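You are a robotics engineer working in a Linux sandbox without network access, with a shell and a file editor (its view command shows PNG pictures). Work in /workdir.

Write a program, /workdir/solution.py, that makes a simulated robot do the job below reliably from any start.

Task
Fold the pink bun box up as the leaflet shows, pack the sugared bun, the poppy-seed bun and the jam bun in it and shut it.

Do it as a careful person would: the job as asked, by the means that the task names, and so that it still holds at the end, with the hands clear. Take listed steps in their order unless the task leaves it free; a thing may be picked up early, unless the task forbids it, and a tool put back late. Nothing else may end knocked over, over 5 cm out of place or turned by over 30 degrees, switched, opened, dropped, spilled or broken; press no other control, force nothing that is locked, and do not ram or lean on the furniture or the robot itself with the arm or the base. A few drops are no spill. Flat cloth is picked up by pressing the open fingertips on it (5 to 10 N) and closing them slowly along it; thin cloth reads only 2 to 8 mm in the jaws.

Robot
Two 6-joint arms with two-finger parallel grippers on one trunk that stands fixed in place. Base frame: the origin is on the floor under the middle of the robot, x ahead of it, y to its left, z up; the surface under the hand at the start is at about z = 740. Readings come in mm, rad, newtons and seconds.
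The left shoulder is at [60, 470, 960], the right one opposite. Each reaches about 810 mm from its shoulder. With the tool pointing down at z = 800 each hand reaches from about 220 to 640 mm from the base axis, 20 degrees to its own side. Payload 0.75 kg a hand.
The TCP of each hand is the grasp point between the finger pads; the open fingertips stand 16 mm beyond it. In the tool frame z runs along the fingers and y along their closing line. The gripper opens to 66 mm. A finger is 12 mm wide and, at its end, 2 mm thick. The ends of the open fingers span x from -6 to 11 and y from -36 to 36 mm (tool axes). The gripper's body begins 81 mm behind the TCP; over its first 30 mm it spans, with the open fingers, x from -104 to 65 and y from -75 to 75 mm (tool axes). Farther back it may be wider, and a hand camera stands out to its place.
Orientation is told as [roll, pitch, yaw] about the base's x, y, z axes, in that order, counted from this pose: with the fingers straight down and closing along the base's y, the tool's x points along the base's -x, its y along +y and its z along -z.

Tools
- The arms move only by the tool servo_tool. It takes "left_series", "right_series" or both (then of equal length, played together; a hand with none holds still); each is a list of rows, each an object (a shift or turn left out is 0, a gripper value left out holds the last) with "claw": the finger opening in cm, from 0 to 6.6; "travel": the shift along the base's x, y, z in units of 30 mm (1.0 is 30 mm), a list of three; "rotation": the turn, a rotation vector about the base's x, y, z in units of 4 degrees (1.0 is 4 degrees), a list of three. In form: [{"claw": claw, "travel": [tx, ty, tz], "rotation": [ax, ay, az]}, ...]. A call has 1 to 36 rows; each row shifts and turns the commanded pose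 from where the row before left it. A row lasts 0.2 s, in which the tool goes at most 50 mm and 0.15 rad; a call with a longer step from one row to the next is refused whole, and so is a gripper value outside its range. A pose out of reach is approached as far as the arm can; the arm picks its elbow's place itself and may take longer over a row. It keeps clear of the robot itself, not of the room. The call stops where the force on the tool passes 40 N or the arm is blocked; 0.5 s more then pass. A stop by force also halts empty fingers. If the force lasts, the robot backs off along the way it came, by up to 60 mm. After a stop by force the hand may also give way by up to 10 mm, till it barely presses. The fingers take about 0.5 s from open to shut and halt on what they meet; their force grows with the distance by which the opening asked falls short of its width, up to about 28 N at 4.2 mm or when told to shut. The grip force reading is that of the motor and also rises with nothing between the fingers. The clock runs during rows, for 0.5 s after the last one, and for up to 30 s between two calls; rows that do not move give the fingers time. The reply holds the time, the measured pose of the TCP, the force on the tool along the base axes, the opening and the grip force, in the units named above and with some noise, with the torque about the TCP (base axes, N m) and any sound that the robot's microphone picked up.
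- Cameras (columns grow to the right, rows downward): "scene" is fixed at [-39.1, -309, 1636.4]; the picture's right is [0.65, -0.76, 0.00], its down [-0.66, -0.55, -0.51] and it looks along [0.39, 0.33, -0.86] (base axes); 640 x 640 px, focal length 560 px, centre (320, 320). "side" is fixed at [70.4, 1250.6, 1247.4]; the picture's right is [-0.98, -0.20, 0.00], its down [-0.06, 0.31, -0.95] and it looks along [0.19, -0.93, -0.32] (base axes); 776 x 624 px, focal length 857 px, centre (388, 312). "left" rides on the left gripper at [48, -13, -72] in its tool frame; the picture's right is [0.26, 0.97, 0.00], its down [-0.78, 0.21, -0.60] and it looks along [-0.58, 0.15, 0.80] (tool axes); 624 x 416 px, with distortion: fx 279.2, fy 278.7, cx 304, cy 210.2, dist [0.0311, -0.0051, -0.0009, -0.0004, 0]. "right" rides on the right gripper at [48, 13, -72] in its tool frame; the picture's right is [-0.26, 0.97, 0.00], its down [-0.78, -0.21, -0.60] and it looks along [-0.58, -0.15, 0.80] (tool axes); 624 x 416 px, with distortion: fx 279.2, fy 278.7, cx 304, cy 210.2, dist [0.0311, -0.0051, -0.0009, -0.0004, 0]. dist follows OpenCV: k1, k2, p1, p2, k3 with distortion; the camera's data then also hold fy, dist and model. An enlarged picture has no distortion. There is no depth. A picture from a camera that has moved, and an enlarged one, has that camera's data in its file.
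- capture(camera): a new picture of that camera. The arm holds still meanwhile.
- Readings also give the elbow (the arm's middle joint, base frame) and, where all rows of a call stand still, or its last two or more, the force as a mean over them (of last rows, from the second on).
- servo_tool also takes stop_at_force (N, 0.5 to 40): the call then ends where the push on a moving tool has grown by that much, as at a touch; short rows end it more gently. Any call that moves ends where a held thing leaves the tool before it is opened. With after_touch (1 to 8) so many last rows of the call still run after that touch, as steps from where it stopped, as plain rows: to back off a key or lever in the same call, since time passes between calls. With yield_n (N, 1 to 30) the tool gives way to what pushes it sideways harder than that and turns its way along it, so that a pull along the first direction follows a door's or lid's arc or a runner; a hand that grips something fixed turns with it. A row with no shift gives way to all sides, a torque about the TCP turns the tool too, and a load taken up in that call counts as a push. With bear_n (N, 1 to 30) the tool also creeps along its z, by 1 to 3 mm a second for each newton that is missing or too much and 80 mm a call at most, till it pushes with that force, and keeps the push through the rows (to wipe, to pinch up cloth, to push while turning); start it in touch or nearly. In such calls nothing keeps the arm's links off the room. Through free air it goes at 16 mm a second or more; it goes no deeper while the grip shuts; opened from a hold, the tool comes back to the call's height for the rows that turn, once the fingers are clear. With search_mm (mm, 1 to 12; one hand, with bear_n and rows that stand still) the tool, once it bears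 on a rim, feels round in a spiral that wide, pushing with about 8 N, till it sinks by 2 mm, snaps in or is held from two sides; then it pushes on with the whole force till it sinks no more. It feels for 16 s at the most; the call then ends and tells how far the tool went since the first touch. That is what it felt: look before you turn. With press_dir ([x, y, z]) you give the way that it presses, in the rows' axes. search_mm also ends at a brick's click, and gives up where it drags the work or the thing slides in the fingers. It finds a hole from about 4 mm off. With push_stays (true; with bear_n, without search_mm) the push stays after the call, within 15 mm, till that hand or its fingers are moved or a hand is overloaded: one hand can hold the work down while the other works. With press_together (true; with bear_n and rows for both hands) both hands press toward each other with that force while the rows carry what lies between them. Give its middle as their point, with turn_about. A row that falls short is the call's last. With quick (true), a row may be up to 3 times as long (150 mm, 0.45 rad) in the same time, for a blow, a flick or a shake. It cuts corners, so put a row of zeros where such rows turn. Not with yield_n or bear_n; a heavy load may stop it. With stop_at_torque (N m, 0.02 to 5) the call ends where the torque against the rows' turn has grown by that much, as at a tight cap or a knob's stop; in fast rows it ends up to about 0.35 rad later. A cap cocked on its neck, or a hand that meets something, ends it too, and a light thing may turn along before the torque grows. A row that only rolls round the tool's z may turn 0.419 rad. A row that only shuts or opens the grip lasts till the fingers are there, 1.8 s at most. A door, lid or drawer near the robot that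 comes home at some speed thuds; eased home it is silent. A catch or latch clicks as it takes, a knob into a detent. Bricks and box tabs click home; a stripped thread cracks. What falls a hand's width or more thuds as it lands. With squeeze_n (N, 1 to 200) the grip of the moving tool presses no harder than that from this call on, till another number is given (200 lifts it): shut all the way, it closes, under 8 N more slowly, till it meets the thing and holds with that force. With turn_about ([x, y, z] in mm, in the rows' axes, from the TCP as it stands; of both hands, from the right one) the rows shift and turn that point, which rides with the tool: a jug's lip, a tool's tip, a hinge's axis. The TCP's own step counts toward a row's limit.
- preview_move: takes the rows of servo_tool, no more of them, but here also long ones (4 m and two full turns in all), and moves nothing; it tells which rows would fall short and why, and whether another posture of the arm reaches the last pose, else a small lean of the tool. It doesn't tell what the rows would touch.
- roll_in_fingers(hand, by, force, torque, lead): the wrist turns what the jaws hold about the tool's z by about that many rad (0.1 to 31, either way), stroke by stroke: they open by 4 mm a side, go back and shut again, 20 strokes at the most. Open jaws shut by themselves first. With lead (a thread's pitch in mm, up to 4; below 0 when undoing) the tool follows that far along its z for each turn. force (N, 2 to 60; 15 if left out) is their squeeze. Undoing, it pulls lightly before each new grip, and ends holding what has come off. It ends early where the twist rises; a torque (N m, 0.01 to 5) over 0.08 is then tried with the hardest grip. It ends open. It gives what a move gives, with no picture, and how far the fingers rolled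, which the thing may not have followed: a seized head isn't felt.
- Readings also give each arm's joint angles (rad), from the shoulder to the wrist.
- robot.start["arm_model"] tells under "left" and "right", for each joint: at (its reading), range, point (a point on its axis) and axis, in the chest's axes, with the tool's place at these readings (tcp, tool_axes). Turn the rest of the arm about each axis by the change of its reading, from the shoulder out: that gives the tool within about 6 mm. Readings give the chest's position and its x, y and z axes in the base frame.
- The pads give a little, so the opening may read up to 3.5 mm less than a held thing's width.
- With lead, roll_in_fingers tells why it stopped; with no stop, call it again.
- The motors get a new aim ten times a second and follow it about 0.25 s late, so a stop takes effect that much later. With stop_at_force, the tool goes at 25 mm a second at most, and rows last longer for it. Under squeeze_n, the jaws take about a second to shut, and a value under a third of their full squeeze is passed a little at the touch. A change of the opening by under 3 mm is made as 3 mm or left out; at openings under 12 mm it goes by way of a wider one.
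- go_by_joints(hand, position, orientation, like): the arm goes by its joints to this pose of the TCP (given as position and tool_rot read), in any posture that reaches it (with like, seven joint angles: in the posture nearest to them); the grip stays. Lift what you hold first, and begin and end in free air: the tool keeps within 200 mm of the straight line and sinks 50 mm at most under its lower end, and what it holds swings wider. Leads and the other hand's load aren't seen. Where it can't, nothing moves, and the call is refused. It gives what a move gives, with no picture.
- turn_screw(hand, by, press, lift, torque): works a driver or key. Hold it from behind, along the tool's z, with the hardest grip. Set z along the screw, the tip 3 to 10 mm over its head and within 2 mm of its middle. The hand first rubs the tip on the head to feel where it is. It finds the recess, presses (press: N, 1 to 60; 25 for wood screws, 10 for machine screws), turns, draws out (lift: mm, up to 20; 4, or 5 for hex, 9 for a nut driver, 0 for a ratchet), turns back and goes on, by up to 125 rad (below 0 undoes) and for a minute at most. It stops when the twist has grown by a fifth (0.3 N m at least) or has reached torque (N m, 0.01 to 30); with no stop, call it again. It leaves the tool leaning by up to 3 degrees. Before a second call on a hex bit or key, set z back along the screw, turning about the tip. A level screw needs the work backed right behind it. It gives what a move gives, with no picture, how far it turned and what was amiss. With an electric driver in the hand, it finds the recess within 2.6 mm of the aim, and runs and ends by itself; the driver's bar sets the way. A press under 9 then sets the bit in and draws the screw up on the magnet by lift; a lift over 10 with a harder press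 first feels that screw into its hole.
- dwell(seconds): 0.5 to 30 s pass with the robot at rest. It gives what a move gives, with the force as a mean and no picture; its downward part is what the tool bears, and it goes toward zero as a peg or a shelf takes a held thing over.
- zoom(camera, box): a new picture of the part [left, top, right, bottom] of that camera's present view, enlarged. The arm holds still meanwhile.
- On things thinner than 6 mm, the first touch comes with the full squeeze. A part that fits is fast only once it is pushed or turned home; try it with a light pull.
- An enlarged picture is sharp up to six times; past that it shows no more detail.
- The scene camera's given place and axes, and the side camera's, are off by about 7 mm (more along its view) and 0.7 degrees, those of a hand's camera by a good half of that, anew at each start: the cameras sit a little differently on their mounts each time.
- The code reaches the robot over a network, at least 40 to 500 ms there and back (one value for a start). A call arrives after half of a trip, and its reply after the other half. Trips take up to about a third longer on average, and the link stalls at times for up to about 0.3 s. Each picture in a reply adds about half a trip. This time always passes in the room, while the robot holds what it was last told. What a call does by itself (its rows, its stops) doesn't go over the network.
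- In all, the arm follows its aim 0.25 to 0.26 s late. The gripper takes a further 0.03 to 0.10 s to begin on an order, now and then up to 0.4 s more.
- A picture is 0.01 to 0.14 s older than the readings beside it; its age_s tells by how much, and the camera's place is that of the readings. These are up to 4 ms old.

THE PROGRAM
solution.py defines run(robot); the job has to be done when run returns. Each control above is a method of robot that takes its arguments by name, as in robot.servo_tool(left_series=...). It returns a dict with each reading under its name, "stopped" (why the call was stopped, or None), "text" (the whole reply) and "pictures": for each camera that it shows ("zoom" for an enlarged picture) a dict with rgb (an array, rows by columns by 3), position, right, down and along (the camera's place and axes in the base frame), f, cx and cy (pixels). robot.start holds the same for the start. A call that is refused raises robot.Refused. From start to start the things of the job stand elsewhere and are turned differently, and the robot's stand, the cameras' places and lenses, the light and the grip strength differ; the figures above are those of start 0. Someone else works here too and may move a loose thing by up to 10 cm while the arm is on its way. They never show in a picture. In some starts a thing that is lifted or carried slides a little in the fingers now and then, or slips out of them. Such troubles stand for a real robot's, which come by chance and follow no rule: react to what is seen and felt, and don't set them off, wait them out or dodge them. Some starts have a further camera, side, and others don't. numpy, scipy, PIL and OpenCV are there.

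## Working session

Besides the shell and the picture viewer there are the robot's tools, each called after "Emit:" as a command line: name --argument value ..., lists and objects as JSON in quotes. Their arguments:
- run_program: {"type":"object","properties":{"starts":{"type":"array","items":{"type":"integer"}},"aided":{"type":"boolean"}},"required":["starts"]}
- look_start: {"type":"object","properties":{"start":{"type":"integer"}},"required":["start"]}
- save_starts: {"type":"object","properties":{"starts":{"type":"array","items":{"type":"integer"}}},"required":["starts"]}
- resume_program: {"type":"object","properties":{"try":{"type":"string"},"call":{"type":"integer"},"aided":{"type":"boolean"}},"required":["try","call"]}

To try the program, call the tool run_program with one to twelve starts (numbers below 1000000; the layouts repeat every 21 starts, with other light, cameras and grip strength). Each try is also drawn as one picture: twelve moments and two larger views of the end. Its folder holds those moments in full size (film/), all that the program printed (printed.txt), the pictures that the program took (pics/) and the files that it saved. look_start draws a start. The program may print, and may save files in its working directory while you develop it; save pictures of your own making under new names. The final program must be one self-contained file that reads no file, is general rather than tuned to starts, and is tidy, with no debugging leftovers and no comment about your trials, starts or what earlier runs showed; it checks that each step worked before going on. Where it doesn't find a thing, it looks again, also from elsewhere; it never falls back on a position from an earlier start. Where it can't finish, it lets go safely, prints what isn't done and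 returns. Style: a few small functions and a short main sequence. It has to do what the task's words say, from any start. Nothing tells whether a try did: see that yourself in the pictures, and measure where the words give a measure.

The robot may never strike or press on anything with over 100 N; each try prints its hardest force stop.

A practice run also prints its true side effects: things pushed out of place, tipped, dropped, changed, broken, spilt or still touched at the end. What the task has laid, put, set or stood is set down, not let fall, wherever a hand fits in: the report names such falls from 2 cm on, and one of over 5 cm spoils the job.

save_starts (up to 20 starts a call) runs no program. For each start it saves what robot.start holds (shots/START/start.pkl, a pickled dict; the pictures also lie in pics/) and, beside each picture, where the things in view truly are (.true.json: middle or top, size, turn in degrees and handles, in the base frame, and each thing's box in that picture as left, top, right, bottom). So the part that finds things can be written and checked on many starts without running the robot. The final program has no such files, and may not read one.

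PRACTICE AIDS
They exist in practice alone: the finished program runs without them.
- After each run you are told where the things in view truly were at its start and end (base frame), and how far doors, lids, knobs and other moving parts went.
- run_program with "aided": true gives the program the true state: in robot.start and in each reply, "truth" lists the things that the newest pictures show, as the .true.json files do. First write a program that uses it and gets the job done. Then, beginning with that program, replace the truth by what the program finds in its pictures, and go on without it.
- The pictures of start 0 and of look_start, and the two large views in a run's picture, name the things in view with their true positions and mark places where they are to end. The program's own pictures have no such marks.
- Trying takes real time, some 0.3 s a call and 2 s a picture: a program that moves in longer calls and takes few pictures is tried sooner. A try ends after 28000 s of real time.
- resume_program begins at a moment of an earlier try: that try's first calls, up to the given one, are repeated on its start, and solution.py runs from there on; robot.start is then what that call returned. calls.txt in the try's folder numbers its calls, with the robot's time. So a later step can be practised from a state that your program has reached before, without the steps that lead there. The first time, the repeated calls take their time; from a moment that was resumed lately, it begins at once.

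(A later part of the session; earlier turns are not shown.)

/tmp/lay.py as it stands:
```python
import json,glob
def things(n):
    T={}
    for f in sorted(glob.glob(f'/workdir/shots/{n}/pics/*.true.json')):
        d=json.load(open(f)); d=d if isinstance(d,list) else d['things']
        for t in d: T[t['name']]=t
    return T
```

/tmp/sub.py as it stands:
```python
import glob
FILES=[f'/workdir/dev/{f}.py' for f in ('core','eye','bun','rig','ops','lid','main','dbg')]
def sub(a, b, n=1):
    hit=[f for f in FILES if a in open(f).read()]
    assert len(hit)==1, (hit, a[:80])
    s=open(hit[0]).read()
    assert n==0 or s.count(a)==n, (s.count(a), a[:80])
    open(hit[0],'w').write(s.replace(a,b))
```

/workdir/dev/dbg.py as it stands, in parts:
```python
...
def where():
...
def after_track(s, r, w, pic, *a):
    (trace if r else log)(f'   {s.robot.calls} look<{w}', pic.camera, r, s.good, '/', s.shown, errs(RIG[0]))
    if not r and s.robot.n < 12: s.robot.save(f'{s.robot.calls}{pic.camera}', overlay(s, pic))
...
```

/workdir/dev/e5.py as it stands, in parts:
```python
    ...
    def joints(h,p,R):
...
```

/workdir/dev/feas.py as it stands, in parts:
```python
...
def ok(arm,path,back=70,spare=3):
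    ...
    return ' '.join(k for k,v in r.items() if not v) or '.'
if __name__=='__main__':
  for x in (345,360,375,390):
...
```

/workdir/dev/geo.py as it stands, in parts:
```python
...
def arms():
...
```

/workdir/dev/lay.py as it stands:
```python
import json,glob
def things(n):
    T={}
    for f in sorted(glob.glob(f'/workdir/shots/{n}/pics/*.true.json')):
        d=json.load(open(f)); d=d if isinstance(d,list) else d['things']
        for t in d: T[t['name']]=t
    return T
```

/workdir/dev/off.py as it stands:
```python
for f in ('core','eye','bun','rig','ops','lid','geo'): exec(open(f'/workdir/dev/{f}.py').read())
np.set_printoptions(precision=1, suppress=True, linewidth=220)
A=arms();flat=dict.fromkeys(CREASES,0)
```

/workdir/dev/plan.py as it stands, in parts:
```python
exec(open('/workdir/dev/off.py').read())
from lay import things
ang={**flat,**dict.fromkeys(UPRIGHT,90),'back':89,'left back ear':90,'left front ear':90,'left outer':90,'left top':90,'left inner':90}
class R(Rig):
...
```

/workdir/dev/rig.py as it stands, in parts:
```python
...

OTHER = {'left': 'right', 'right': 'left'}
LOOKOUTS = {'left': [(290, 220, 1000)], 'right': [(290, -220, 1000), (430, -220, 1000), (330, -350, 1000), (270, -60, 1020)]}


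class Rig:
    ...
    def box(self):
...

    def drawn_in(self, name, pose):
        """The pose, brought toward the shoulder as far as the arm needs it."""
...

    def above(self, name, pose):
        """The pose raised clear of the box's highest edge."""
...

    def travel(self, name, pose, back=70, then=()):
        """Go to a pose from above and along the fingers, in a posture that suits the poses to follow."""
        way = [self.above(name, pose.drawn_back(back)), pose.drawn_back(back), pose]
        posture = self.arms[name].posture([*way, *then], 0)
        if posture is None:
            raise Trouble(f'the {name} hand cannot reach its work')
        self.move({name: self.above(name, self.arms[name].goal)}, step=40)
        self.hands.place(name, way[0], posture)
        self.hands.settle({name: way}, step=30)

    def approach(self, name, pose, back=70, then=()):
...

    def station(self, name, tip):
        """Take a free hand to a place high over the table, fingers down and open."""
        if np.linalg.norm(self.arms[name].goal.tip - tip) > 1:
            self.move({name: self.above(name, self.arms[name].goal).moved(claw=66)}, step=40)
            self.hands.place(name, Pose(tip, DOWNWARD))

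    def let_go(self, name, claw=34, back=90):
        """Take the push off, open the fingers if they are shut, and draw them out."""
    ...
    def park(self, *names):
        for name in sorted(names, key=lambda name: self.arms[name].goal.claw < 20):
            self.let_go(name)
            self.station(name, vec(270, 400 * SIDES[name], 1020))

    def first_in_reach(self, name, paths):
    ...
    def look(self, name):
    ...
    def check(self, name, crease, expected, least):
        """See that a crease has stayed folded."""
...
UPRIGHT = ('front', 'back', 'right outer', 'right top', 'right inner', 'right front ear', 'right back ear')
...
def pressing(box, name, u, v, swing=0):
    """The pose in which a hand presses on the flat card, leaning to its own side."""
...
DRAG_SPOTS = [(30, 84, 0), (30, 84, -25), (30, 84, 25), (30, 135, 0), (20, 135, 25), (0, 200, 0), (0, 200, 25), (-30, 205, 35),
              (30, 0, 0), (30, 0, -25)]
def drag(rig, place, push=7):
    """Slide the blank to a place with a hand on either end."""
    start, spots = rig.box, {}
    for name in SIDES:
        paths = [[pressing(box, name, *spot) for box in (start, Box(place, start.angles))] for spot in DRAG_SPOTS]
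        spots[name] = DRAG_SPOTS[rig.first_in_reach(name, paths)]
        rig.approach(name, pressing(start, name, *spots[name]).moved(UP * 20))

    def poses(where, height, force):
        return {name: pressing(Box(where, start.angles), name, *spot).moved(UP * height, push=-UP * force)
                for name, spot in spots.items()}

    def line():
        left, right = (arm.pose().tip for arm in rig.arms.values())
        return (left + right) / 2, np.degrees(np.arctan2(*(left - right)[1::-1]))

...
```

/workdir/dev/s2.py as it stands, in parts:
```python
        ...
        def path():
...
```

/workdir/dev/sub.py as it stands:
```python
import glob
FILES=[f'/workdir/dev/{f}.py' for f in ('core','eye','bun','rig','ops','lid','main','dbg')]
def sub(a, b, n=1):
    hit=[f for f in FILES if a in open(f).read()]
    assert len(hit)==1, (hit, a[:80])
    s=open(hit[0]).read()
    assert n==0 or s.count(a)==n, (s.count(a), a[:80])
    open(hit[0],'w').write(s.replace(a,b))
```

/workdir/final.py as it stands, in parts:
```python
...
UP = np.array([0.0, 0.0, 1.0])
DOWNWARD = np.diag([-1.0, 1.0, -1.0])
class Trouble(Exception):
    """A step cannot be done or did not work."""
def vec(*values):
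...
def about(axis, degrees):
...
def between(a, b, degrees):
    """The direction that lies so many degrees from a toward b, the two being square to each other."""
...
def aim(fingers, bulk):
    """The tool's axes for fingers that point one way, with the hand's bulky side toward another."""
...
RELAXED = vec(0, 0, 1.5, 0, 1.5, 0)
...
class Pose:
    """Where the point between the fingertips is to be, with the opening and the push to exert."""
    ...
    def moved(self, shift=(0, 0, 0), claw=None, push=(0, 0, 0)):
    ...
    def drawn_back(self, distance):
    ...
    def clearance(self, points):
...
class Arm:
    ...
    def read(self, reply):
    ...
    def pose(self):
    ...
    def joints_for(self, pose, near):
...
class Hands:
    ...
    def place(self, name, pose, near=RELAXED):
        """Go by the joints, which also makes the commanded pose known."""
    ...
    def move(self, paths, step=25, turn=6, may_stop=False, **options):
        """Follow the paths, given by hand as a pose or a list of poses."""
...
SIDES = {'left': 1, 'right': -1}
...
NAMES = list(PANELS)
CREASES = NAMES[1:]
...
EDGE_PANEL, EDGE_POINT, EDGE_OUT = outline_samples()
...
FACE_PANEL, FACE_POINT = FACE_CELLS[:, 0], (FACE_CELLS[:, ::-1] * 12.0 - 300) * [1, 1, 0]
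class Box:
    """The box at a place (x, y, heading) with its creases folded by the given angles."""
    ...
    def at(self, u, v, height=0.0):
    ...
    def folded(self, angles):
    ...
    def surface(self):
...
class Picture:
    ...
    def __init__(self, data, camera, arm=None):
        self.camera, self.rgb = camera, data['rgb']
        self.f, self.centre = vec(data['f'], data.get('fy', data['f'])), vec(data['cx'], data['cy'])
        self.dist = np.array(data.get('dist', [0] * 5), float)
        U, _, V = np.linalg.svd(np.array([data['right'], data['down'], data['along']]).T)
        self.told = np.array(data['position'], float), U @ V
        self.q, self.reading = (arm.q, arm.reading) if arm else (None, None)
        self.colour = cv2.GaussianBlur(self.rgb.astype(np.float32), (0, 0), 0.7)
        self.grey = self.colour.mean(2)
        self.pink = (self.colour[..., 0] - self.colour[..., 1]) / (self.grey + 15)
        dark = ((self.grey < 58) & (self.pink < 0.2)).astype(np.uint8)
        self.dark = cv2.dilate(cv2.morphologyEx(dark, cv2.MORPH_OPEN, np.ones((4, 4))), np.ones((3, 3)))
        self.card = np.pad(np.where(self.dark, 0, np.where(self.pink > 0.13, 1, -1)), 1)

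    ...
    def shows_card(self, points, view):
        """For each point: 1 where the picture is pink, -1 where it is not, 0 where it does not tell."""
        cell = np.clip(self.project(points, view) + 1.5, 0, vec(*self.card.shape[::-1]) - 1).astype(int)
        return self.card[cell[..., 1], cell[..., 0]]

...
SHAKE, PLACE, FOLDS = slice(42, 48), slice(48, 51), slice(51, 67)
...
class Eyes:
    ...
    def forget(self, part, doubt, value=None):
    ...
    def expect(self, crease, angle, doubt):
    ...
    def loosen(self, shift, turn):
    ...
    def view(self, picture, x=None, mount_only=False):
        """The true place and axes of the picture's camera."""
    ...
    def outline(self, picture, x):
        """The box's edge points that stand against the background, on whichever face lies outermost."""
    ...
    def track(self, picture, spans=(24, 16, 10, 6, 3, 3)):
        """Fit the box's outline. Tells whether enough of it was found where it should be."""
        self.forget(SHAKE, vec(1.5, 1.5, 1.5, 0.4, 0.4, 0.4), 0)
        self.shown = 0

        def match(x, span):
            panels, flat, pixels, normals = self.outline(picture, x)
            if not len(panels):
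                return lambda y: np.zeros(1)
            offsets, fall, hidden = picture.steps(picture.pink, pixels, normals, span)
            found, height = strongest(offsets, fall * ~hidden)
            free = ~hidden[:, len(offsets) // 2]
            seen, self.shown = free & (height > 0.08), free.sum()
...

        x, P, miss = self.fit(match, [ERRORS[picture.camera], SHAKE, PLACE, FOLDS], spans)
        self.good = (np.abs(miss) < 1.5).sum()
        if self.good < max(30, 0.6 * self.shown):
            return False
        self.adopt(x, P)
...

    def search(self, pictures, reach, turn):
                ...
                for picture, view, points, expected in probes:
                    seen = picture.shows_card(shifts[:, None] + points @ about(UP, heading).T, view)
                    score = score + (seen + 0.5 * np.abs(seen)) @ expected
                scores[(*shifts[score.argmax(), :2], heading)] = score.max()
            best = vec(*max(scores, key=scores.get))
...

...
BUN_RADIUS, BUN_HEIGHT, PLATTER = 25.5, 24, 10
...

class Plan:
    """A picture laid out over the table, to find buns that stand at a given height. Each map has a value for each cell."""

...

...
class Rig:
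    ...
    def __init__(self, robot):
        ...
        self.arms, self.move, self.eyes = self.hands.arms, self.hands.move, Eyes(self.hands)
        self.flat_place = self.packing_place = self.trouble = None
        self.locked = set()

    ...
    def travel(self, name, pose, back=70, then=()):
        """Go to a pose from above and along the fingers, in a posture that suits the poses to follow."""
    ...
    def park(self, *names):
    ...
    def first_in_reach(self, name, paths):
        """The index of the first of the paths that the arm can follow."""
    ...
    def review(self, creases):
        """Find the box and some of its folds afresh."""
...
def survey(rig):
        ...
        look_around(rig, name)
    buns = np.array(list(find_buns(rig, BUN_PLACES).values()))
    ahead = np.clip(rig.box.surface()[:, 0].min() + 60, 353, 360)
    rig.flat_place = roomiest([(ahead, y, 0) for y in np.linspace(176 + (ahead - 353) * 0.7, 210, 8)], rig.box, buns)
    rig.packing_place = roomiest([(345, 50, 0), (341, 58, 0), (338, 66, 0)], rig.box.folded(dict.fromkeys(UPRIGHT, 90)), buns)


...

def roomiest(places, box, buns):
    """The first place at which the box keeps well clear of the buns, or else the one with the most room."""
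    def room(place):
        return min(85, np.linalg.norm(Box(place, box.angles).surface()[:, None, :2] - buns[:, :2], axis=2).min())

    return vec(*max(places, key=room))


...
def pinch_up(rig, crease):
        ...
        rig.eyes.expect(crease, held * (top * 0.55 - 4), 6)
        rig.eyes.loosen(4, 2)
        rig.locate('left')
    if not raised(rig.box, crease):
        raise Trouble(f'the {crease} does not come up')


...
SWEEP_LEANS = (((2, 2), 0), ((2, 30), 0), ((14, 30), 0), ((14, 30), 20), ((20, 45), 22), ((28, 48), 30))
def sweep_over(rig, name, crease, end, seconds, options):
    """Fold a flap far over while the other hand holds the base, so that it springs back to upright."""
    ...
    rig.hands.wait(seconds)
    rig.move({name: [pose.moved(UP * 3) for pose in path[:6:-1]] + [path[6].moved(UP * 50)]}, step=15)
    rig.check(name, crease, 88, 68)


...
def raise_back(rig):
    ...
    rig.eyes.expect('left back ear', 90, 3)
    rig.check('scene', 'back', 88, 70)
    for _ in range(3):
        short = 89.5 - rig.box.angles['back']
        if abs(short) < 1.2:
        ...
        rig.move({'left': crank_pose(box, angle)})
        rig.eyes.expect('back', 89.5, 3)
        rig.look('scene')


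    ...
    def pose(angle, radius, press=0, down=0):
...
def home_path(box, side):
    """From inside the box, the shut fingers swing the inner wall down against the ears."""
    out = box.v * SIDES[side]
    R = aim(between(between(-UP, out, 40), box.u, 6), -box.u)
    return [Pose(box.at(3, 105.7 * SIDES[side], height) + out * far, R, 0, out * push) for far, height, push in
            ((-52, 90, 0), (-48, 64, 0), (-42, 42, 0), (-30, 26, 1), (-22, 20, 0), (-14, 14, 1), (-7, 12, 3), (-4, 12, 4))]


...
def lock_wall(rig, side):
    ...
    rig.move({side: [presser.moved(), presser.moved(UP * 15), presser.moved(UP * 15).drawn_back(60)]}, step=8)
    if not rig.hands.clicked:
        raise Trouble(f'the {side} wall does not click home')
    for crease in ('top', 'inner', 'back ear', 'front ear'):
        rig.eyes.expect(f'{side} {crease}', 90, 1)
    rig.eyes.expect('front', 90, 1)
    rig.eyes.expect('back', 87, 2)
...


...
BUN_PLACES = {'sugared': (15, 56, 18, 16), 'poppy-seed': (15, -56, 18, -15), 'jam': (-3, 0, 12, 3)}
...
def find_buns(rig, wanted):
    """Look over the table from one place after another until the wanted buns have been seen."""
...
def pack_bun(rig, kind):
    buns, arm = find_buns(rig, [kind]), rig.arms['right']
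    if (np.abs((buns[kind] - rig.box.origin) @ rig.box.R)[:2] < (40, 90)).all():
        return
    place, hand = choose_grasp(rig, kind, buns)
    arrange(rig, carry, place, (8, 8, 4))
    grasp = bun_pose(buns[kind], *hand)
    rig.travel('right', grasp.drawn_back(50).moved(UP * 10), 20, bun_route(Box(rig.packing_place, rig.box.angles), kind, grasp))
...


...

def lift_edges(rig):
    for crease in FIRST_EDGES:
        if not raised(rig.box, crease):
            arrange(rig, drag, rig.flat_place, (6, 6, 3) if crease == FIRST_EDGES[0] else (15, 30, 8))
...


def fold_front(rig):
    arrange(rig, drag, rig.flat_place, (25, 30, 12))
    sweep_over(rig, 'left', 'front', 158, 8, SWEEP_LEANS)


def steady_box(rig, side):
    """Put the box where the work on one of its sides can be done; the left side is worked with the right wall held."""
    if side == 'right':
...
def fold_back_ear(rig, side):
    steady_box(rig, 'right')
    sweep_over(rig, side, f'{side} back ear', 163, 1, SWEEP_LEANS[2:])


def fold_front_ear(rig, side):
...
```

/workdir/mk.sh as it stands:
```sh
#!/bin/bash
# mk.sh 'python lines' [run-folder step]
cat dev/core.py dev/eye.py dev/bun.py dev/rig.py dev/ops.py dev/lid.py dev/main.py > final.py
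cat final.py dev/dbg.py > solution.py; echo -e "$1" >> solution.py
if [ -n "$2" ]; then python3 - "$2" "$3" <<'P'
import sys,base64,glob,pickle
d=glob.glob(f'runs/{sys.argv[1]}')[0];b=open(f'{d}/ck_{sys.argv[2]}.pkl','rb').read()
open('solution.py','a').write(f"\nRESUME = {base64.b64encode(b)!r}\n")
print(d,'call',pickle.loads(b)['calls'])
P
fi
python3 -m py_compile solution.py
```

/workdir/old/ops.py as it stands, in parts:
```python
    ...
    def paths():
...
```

```bash
cd /workdir && for d in 091_start3 092_start108 092_start124; do echo "## $d"; grep -A7 "TROUBLE.*lock_wall" runs/$d/log.txt | sed -E 's/ +/ /g; s/\.([] ])/\1/g' | grep -v "look<\|search<" | cut -c1-200 | head -8; done; grep -h "TROUBLE" runs/09[123]*/log.txt | sed -E 's/ +/ /g' | awk '{$2="";print}' | cut -d'|' -f1 | sort | uniq -c | sort -rn
```

```text
## 091_start3
 TROUBLE 407 lock_wall<close_side the right wall does not click home | [359 221 741] 7 t0 front=85 back=59 lbe=90 lfe?=-12 rbe=88 rfe=89 ro=87 rt=38 ri=84
 TEXT 922.4 heard: click, click
OK 7 c=525 t=945 [376 176 741] 5 t0 front=87 back?=85 lbe=89 lfe=-12 rbe?=89 rfe?=89 ro?=90 rt?=91 ri?=89 | err[-7 4 0] lfe+12
--
 TROUBLE 725 lock_wall<close_side the left wall does not click home | [353 41 741] -6 t0 front=90 back=86 lbe=89 lfe=89 lo=52 lt=34 li=80 rbe?=90 rfe?=90 ro?=90 rt=89 ri?=91
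 TEXT 1430.7 heard: click, click
OK 10 c=810 t=1453 [351 48 741] 0 t0 front?=90 back?=89 lbe=90 lfe=90 lo=90 lt=88 li=92 rbe?=90 rfe?=90 ro?=90 rt?=89 ri?=91 | err[-5 4 0] 
 bun sugared [ 378 -122 762] coarse [-10 3 0] fine None inbox [ 31 -301 22]
## 092_start108
 TROUBLE 491 lock_wall<close_side the right wall does not click home | [327 215 757] 32 t18 front=72 back=42 lbe=90 lfe=-10 rbe=78 rfe=88 ro=51 rt=18 ri=82
 TROUBLE 507 travel<approach<take_wall the left hand cannot reach its work | [327 215 757] 32 t18 front=72 back?=42 lbe=90 lfe=-10 rbe?=78 rfe?=88 ro?=51 rt?=18 ri?=82
 TROUBLE 516 travel<approach<take_wall the left hand cannot reach its work | [327 215 757] 32 t18 front=72 back=42 lbe=90 lfe=-10 rbe?=78 rfe?=88 ro?=51 rt?=18 ri?=82
## 092_start124
 TROUBLE 506 move<press_home<lock_wall stopped in row 8 (left hand): the force on the tool passed its limit at 40 N (the readings are from after the stop); the commanded pose is now the mea | [400 181
     19 TROUBLE  pack_bun the sugared bun was moved 
     15 TROUBLE  locate<review the box is not to be seen 
      6 TROUBLE  locate<drag<arrange the box was moved 
      5 TROUBLE  locate<approach<drag the box is not to be seen 
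      4 TROUBLE  travel<approach<take_wall the left hand cannot reach its work 
      3 TROUBLE  check<sweep_over<fold_back_ear the right back ear does not stay folded 
      2 TROUBLE  lock_wall<close_side the right wall does not click home 
      2 TROUBLE  lock_wall<close_side the left wall does not click home 
      2 TROUBLE  locate<approach<drag the box was moved 
      2 TROUBLE  check<raise_back<close_side the back does not stay folded 
      1 TROUBLE  pack_bun the poppy-seed bun was moved 
      1 TROUBLE  move<settle<roll_ear an arm cannot go where it has to 
      1 TROUBLE  move<press_home<lock_wall stopped in row 8 (left hand): the force on the tool passed its limit at 40 N (the readings are from after the stop); the commanded pose is now the mea 
      1 TROUBLE  move<drag<arrange stopped in row 14 (left hand): the force on the tool passed its limit at 40 N (the readings are from after the stop); the commanded pose is now the me 
      1 TROUBLE  joints_for<rows<move a pose is beyond the left arm's joints 
      1 TROUBLE  check<sweep_over<fold_back_ear the left back ear does not stay folded 
      1 TROUBLE  arrange<steady_box<close_side the box does not slide into place 
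      1 TROUBLE  arrange<lift_edges the box does not slide into place 
```

```bash
cd /workdir && python3 - <<'E'
exec(open('/workdir/dev/sub.py').read())
# parking out of the scene camera's view
sub("""    def station(self, name, tip):
        \"\"\"Take a free hand to a place high over the table, fingers down and open.\"\"\"
        if np.linalg.norm(self.arms[name].goal.tip - tip) > 1:
            self.move({name: self.above(name, self.arms[name].goal).moved(claw=66)}, step=40)
            self.hands.place(name, Pose(tip, DOWNWARD))
""","""    def rise(self, name, claw=None):
        \"\"\"Bring a hand to where it can go anywhere by its joints.\"\"\"
        goal = self.arms[name].goal
        if np.allclose(goal.tip, ASIDE[name]):
            self.hands.place(name, Pose(READY[name], DOWNWARD))
        else:
            self.move({name: self.above(name, goal).moved(claw=claw)}, step=40)

    def station(self, name, tip):
        \"\"\"Take a free hand to a place high over the table, fingers down and open.\"\"\"
        if not np.allclose(self.arms[name].goal.tip, tip):
            self.rise(name, 66)
            self.hands.place(name, Pose(tip, DOWNWARD))
""")
sub("""        self.move({name: self.above(name, self.arms[name].goal)}, step=40)
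        self.hands.place(name, way[0], posture)
""","""        self.rise(name)
        self.hands.place(name, way[0], posture)
""")
sub("""        for name in sorted(names, key=lambda name: self.arms[name].goal.claw < 20):
            self.let_go(name)
            self.station(name, vec(270, 400 * SIDES[name], 1020))
""","""        \"\"\"Take the hands off the box and out of the scene camera's view.\"\"\"
        for name in sorted(names, key=lambda name: self.arms[name].goal.claw < 20):
            if not np.allclose(self.arms[name].goal.tip, ASIDE[name]):
                self.let_go(name)
                self.station(name, READY[name])
                self.station(name, ASIDE[name])
""")
sub("""OTHER = {'left': 'right', 'right': 'left'}
""","""OTHER = {'left': 'right', 'right': 'left'}
READY = {name: vec(270, 400 * side, 1020) for name, side in SIDES.items()}
ASIDE = {name: vec(10, 700 * side, 1020) for name, side in SIDES.items()}
""")
# weights of what a picture shows; tolerance for hidden outline
sub("np.where(self.pink > 0.13, 1, -1)), 1)","np.where(self.pink > 0.13, 1.5, -0.5)), 1)")
sub("For each point: 1 where the picture is pink, -1 where it is not, 0 where it does not tell.","For each point: above 0 where the picture is pink, below 0 where it is not, 0 where the robot hides it.")
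sub("""                    seen = picture.shows_card(shifts[:, None] + points @ about(UP, heading).T, view)
                    score = score + (seen + 0.5 * np.abs(seen)) @ expected
""","""                    score = score + picture.shows_card(shifts[:, None] + points @ about(UP, heading).T, view) @ expected
""")
sub("""        self.shown = 0

        def match(x, span):
            panels, flat, pixels, normals = self.outline(picture, x)
            if not len(panels):
                return lambda y: np.zeros(1)
""","""        self.shown = self.stray = 0

        def match(x, span):
            panels, flat, pixels, normals = self.outline(picture, x)
            if not len(panels):
                return lambda y: np.zeros(1)
            self.stray = (map_coordinates(picture.card, (pixels + normals * 5 + 1).T[::-1], order=0) > 0).sum()
""")
sub("""        if self.good < max(30, 0.6 * self.shown):
""","""        if self.good < max(30, self.shown * (0.6 if self.stray > 0.08 * self.good else 0.4)):
""")
sub("s.good, '/', s.shown, errs","s.good, '/', s.shown, f's{s.stray}', errs")
# front ears
sub("""[path[6].moved(UP * 50)]}, step=15)
    rig.check(name, crease, 88, 68)
""","""[path[6].moved(UP * 50)]}, step=15)
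""")
sub("""    sweep_over(rig, 'left', 'front', 158, 8, SWEEP_LEANS)
""","""    sweep_over(rig, 'left', 'front', 158, 8, SWEEP_LEANS)
    for side in SIDES:
        rig.eyes.expect(f'{side} front ear', -12, 3)
    rig.check('left', 'front', 88, 68)
""")
sub("""    sweep_over(rig, side, f'{side} back ear', 163, 1, SWEEP_LEANS[2:])
""","""    sweep_over(rig, side, f'{side} back ear', 163, 1, SWEEP_LEANS[2:])
    rig.check(side, f'{side} back ear', 90, 68)
""")
# drag looks from farther back
sub("""        rig.approach(name, pressing(start, name, *spots[name]).moved(UP * 20))
""","""        rig.approach(name, rig.drawn_in(name, pressing(start, name, *spots[name]).drawn_back(90)), 0, paths[DRAG_SPOTS.index(spots[name])])
""")
# raise_back
sub("""    rig.check('scene', 'back', 88, 70)
    for _ in range(3):
""","""    rig.eyes.loosen(4, 2)
    rig.check('scene', 'back', 85, 70)
    for _ in range(2):
""")
sub("""        rig.eyes.expect('back', 89.5, 3)
        rig.look('scene')
""","""        rig.eyes.expect('back', 89, 2)
        rig.eyes.loosen(1.5, 1)
        rig.look('scene')
""")
# pusher in line with the backing finger
sub("""    R = aim(between(between(-UP, out, 40), box.u, 6), -box.u)
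    return [Pose(box.at(3, 105.7""","""    R = aim(between(between(-UP, out, 40), box.u, 15), -box.u)
    return [Pose(box.at(17, 105.7""")
sub("""    if not rig.hands.clicked:
        raise Trouble(f'the {side} wall does not click home')
""","""    if not rig.hands.clicked:
        for crease, angle in (('outer', 52), ('top', 33), ('inner', 80)):
            rig.eyes.expect(f'{side} {crease}', angle, 8)
        raise Trouble(f'the {side} wall does not click home')
""")
E
grep -n "def drag" -A14 dev/rig.py; cat > dev/t9.py <<'E'
exec(open('/workdir/dev/feas.py').read().split("if __name__")[0])
for side,places in (('right',[(x,y,h) for x in (343,360,385) for y in (182,196,224) for h in (-6,0,8)]),('left',[(x,y,h) for x in (326,345,357) for y in (38,50,78) for h in (-6,0,6)])):
    arm=A[OTHER[side]]
    print(side,''.join('.X'[not ok(arm,home_path(Box(p,flat),side),40,0)] for p in places))
ang={**flat,**dict.fromkeys(UPRIGHT,90),'back':87,'left back ear':90,'left front ear':90}
b=Box((345,50,0),ang); S=b.surface(); P=np.r_[EDGE_PANEL,FACE_PANEL]
for side in SIDES:
    for p in home_path(b,side): print(side,[f'{n} {p.clearance(S[P==NAMES.index(n)]):.0f}' for n in ('front','back','lid','tuck',f'{OTHER[side]} outer')])
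for n in SIDES: print(A[n].joints_for(Pose(ASIDE[n],DOWNWARD),RELAXED))
E
python3 dev/t9.py
```

```text
194:def drag(rig, place, push=7):
195-    """Slide the blank to a place with a hand on either end."""
196-    start, spots = rig.box, {}
197-    for name in SIDES:
198-        paths = [[pressing(box, name, *spot) for box in (start, Box(place, start.angles))] for spot in DRAG_SPOTS]
199-        spots[name] = DRAG_SPOTS[rig.first_in_reach(name, paths)]
200-        rig.approach(name, rig.drawn_in(name, pressing(start, name, *spots[name]).drawn_back(90)), 0, paths[DRAG_SPOTS.index(spots[name])])
201-
202-    def poses(where, height, force):
203-        return {name: pressing(Box(where, start.angles), name, *spot).moved(UP * height, push=-UP * force)
204-                for name, spot in spots.items()}
205-
206-    def line():
207-        left, right = (arm.pose().tip for arm in rig.arms.values())
208-        return (left + right) / 2, np.degrees(np.arctan2(*(left - right)[1::-1]))
right ...........................
left ...........................
left ['front 30', 'back 31', 'lid 11', 'tuck 11', 'right outer 61']
left ['front 20', 'back 27', 'lid 9', 'tuck 16', 'right outer 48']
left ['front 12', 'back 26', 'lid 8', 'tuck 25', 'right outer 39']
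left ['front 10', 'back 20', 'lid 8', 'tuck 38', 'right outer 47']
left ['front 10', 'back 14', 'lid 7', 'tuck 44', 'right outer 55']
left ['front 10', 'back 9', 'lid 6', 'tuck 49', 'right outer 63']
left ['front 6', 'back 7', 'lid 7', 'tuck 51', 'right outer 70']
left ['front 6', 'back 8', 'lid 6', 'tuck 51', 'right outer 73']
right ['front 30', 'back 31', 'lid 11', 'tuck 11', 'left outer 109']
right ['front 20', 'back 27', 'lid 9', 'tuck 16', 'left outer 90']
right ['front 12', 'back 26', 'lid 8', 'tuck 25', 'left outer 78']
right ['front 10', 'back 20', 'lid 8', 'tuck 38', 'left outer 77']
right ['front 10', 'back 14', 'lid 7', 'tuck 44', 'left outer 79']
right ['front 10', 'back 9', 'lid 6', 'tuck 49', 'left outer 82']
right ['front 6', 'back 7', 'lid 7', 'tuck 51', 'left outer 86']
right ['front 6', 'back 8', 'lid 6', 'tuck 51', 'left outer 88']
[-1.8 -0.4  2.1  0.   1.5 -1.8]
[-1.8 -0.4  2.1  0.   1.5 -1.8]
```

```bash
cd /workdir && python3 - <<'E'
exec(open('/workdir/dev/sub.py').read())
sub("""        spots[name] = DRAG_SPOTS[rig.first_in_reach(name, paths)]
        rig.approach(name, rig.drawn_in(name, pressing(start, name, *spots[name]).drawn_back(90)), 0, paths[DRAG_SPOTS.index(spots[name])])
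""","""        choice = rig.first_in_reach(name, paths)
        spots[name] = DRAG_SPOTS[choice]
        rig.approach(name, paths[choice][0].drawn_back(70), 0, paths[choice])
""")
sub("""class Plan:
""","""class Platter:
    \"\"\"The oblong platter, as told by the row of buns on it.\"\"\"

    def __init__(self, buns):
        self.middle = np.mean(buns, 0)
        along = np.linalg.svd(buns - self.middle)[2][0]
        self.along = along * np.sign(along[0])
        self.across = np.cross(UP, self.along)

    def gap(self, points):
        \"\"\"How far the nearest of the points lies outside its edge; below zero if one lies within.\"\"\"
        return (np.abs((points - self.middle) @ np.c_[self.along, self.across]) - (130, 52)).max(-1).min()


class Plan:
""")
sub("self.flat_place = self.packing_place = self.trouble = None","self.platter = self.flat_place = self.packing_place = self.trouble = None")
sub("""    buns = np.array(list(find_buns(rig, BUN_PLACES).values()))
""","""    rig.platter = Platter(list(find_buns(rig, BUN_PLACES).values()))
""")
sub("""    rig.flat_place = roomiest([(ahead, y, 0) for y in np.linspace(176 + (ahead - 353) * 0.7, 210, 8)], rig.box, buns)
    rig.packing_place = roomiest([(345, 50, 0), (341, 58, 0), (338, 66, 0)], rig.box.folded(dict.fromkeys(UPRIGHT, 90)), buns)
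""","""    rig.flat_place = roomiest(rig, [(ahead, y, 0) for y in np.linspace(176 + (ahead - 353) * 0.7, 210, 8)], ())
    rig.packing_place = roomiest(rig, [(345, 50, 0), (341, 58, 0), (338, 66, 0)], UPRIGHT)
""")
sub("""def roomiest(places, box, buns):
    \"\"\"The first place at which the box keeps well clear of the buns, or else the one with the most room.\"\"\"
    def room(place):
        return min(85, np.linalg.norm(Box(place, box.angles).surface()[:, None, :2] - buns[:, :2], axis=2).min())

    return vec(*max(places, key=room))
""","""def roomiest(rig, places, upright):
    \"\"\"The first place at which the box keeps well clear of the platter, or else the one with the most room.\"\"\"
    angles = {crease: 90 * (crease in upright) for crease in CREASES}
    return vec(*max(places, key=lambda place: min(33, rig.platter.gap(Box(place, angles).surface()))))
""")
sub("""def drag(rig, place, push=7):
""","""def pull_clear(rig):
    \"\"\"Where the platter lies on the blank, the right hand holds it while the left pulls the blank from under it.\"\"\"
    platter, box = rig.platter, rig.box
    depth = -platter.gap(box.surface())
    if depth < 10:
        return
    away = platter.across * np.sign(platter.across @ (box.origin - platter.middle))
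    spot = platter.middle - away * 30 - platter.along * 42 - UP * BUN_HEIGHT / 2
    stop = Pose(spot, aim(between(-UP, away, 15), platter.along), 14)
    rig.travel('right', stop.moved(UP * 8))
    rig.move({'right': stop.moved(push=-UP * 12)}, step=3)
    paths = [[pose, pose.moved(away * (depth + 30))] for pose in (pressing(box, 'left', *spot) for spot in DRAG_SPOTS)]
    first, last = paths[rig.first_in_reach('left', paths)]
    rig.travel('left', first.moved(UP * 6), then=[last])
    rig.move({'left': [first.moved(push=-UP * 10), last.moved(push=away * 6 - UP * 10)]}, step=4)
    rig.eyes.forget(PLACE, vec(10, 10, 6), box.place + last.tip - first.tip)
    rig.park(*SIDES)
    rig.review([])
    if platter.gap(rig.box.surface()) < 0:
        raise Trouble('the blank does not come out from under the platter')


def drag(rig, place, push=7):
""")
sub("""def lift_edges(rig):
""","""def lift_edges(rig):
    pull_clear(rig)
""")
sub("""    buns, arm = find_buns(rig, [kind]), rig.arms['right']
    if (np.abs((buns[kind] - rig.box.origin) @ rig.box.R)[:2] < (40, 90)).all():
        return
""","""    buns, arm = find_buns(rig, [kind]), rig.arms['right']
    if (np.abs((buns[kind] - rig.box.origin) @ rig.box.R)[:2] < (40, 90)).all():
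        return
    if rig.platter.gap(buns[kind]) > 15:
        buns[kind] -= UP * PLATTER
""")
E
sed -i 's/^from lay import things/from lay import things/' dev/ovl.py; cat > dev/ovl.py <<'E'
exec(open('/workdir/dev/off.py').read())
from lay import things
import types
for n in range(21):
    T=things(n); b=T['pink bun box']; box=Box((*b['centre'][:2],b['yaw']+90),flat)
    rig=types.SimpleNamespace(platter=Platter([vec(*T[k+' bun']['centre']) for k in BUN_PLACES]))
    ahead = np.clip(box.surface()[:, 0].min() + 60, 353, 360)
    f = roomiest(rig, [(ahead, y, 0) for y in np.linspace(176 + (ahead - 353) * 0.7, 210, 8)], ())
    p = roomiest(rig, [(345, 50, 0), (341, 58, 0), (338, 66, 0)], UPRIGHT)
    print(n,'%.0f'%rig.platter.gap(box.surface()),f,'%.0f'%rig.platter.gap(Box(f,flat).surface()),p,'%.0f'%rig.platter.gap(Box(p,{**flat,**dict.fromkeys(UPRIGHT,90)}).surface()),end=' ; ')
E
python3 dev/ovl.py; ./mk.sh 'MAX_TROUBLES = 5'
```

```text
0 79 [353. 176.   0.] 81 [345.  50.   0.] 37 ; 1 15 [353. 176.   0.] 66 [345.  50.   0.] 33 ; 2 69 [353. 176.   0.] 154 [345.  50.   0.] 112 ; 3 63 [353. 210.   0.] 11 [338.  66.   0.] -35 ; 4 -3 [353. 176.   0.] 70 [345.  50.   0.] 38 ; 5 72 [353. 176.   0.] 77 [341.  58.   0.] 40 ; 6 2 [353. 176.   0.] 146 [345.  50.   0.] 146 ; 7 -30 [353. 176.   0.] 49 [338.  66.   0.] 35 ; 8 189 [353. 176.   0.] 49 [338.  66.   0.] 21 ; 9 79 [353. 176.   0.] 129 [345.  50.   0.] 87 ; 10 39 [353. 176.   0.] 47 [345.  50.   0.] 37 ; 11 20 [353. 210.   0.] 28 [338.  66.   0.] 28 ; 12 82 [353. 176.   0.] 138 [345.  50.   0.] 111 ; 13 9 [353. 176.   0.] 40 [345.  50.   0.] 43 ; 14 54 [353. 176.   0.] 120 [345.  50.   0.] 77 ; 15 45 [353. 176.   0.] 76 [345.  50.   0.] 36 ; 16 105 [353. 176.   0.] 74 [345.  50.   0.] 70 ; 17 27 [353. 210.   0.] 35 [338.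  66.   0.] -25 ; 18 29 [353. 176.   0.] 70 [345.  50.   0.] 44 ; 19 58 [356.5 178.4   0. ] 39 [345.  50.   0.] 173 ; 20 71 [353. 176.   0.] 103 [345.  50.   0.] 120 ; 
```

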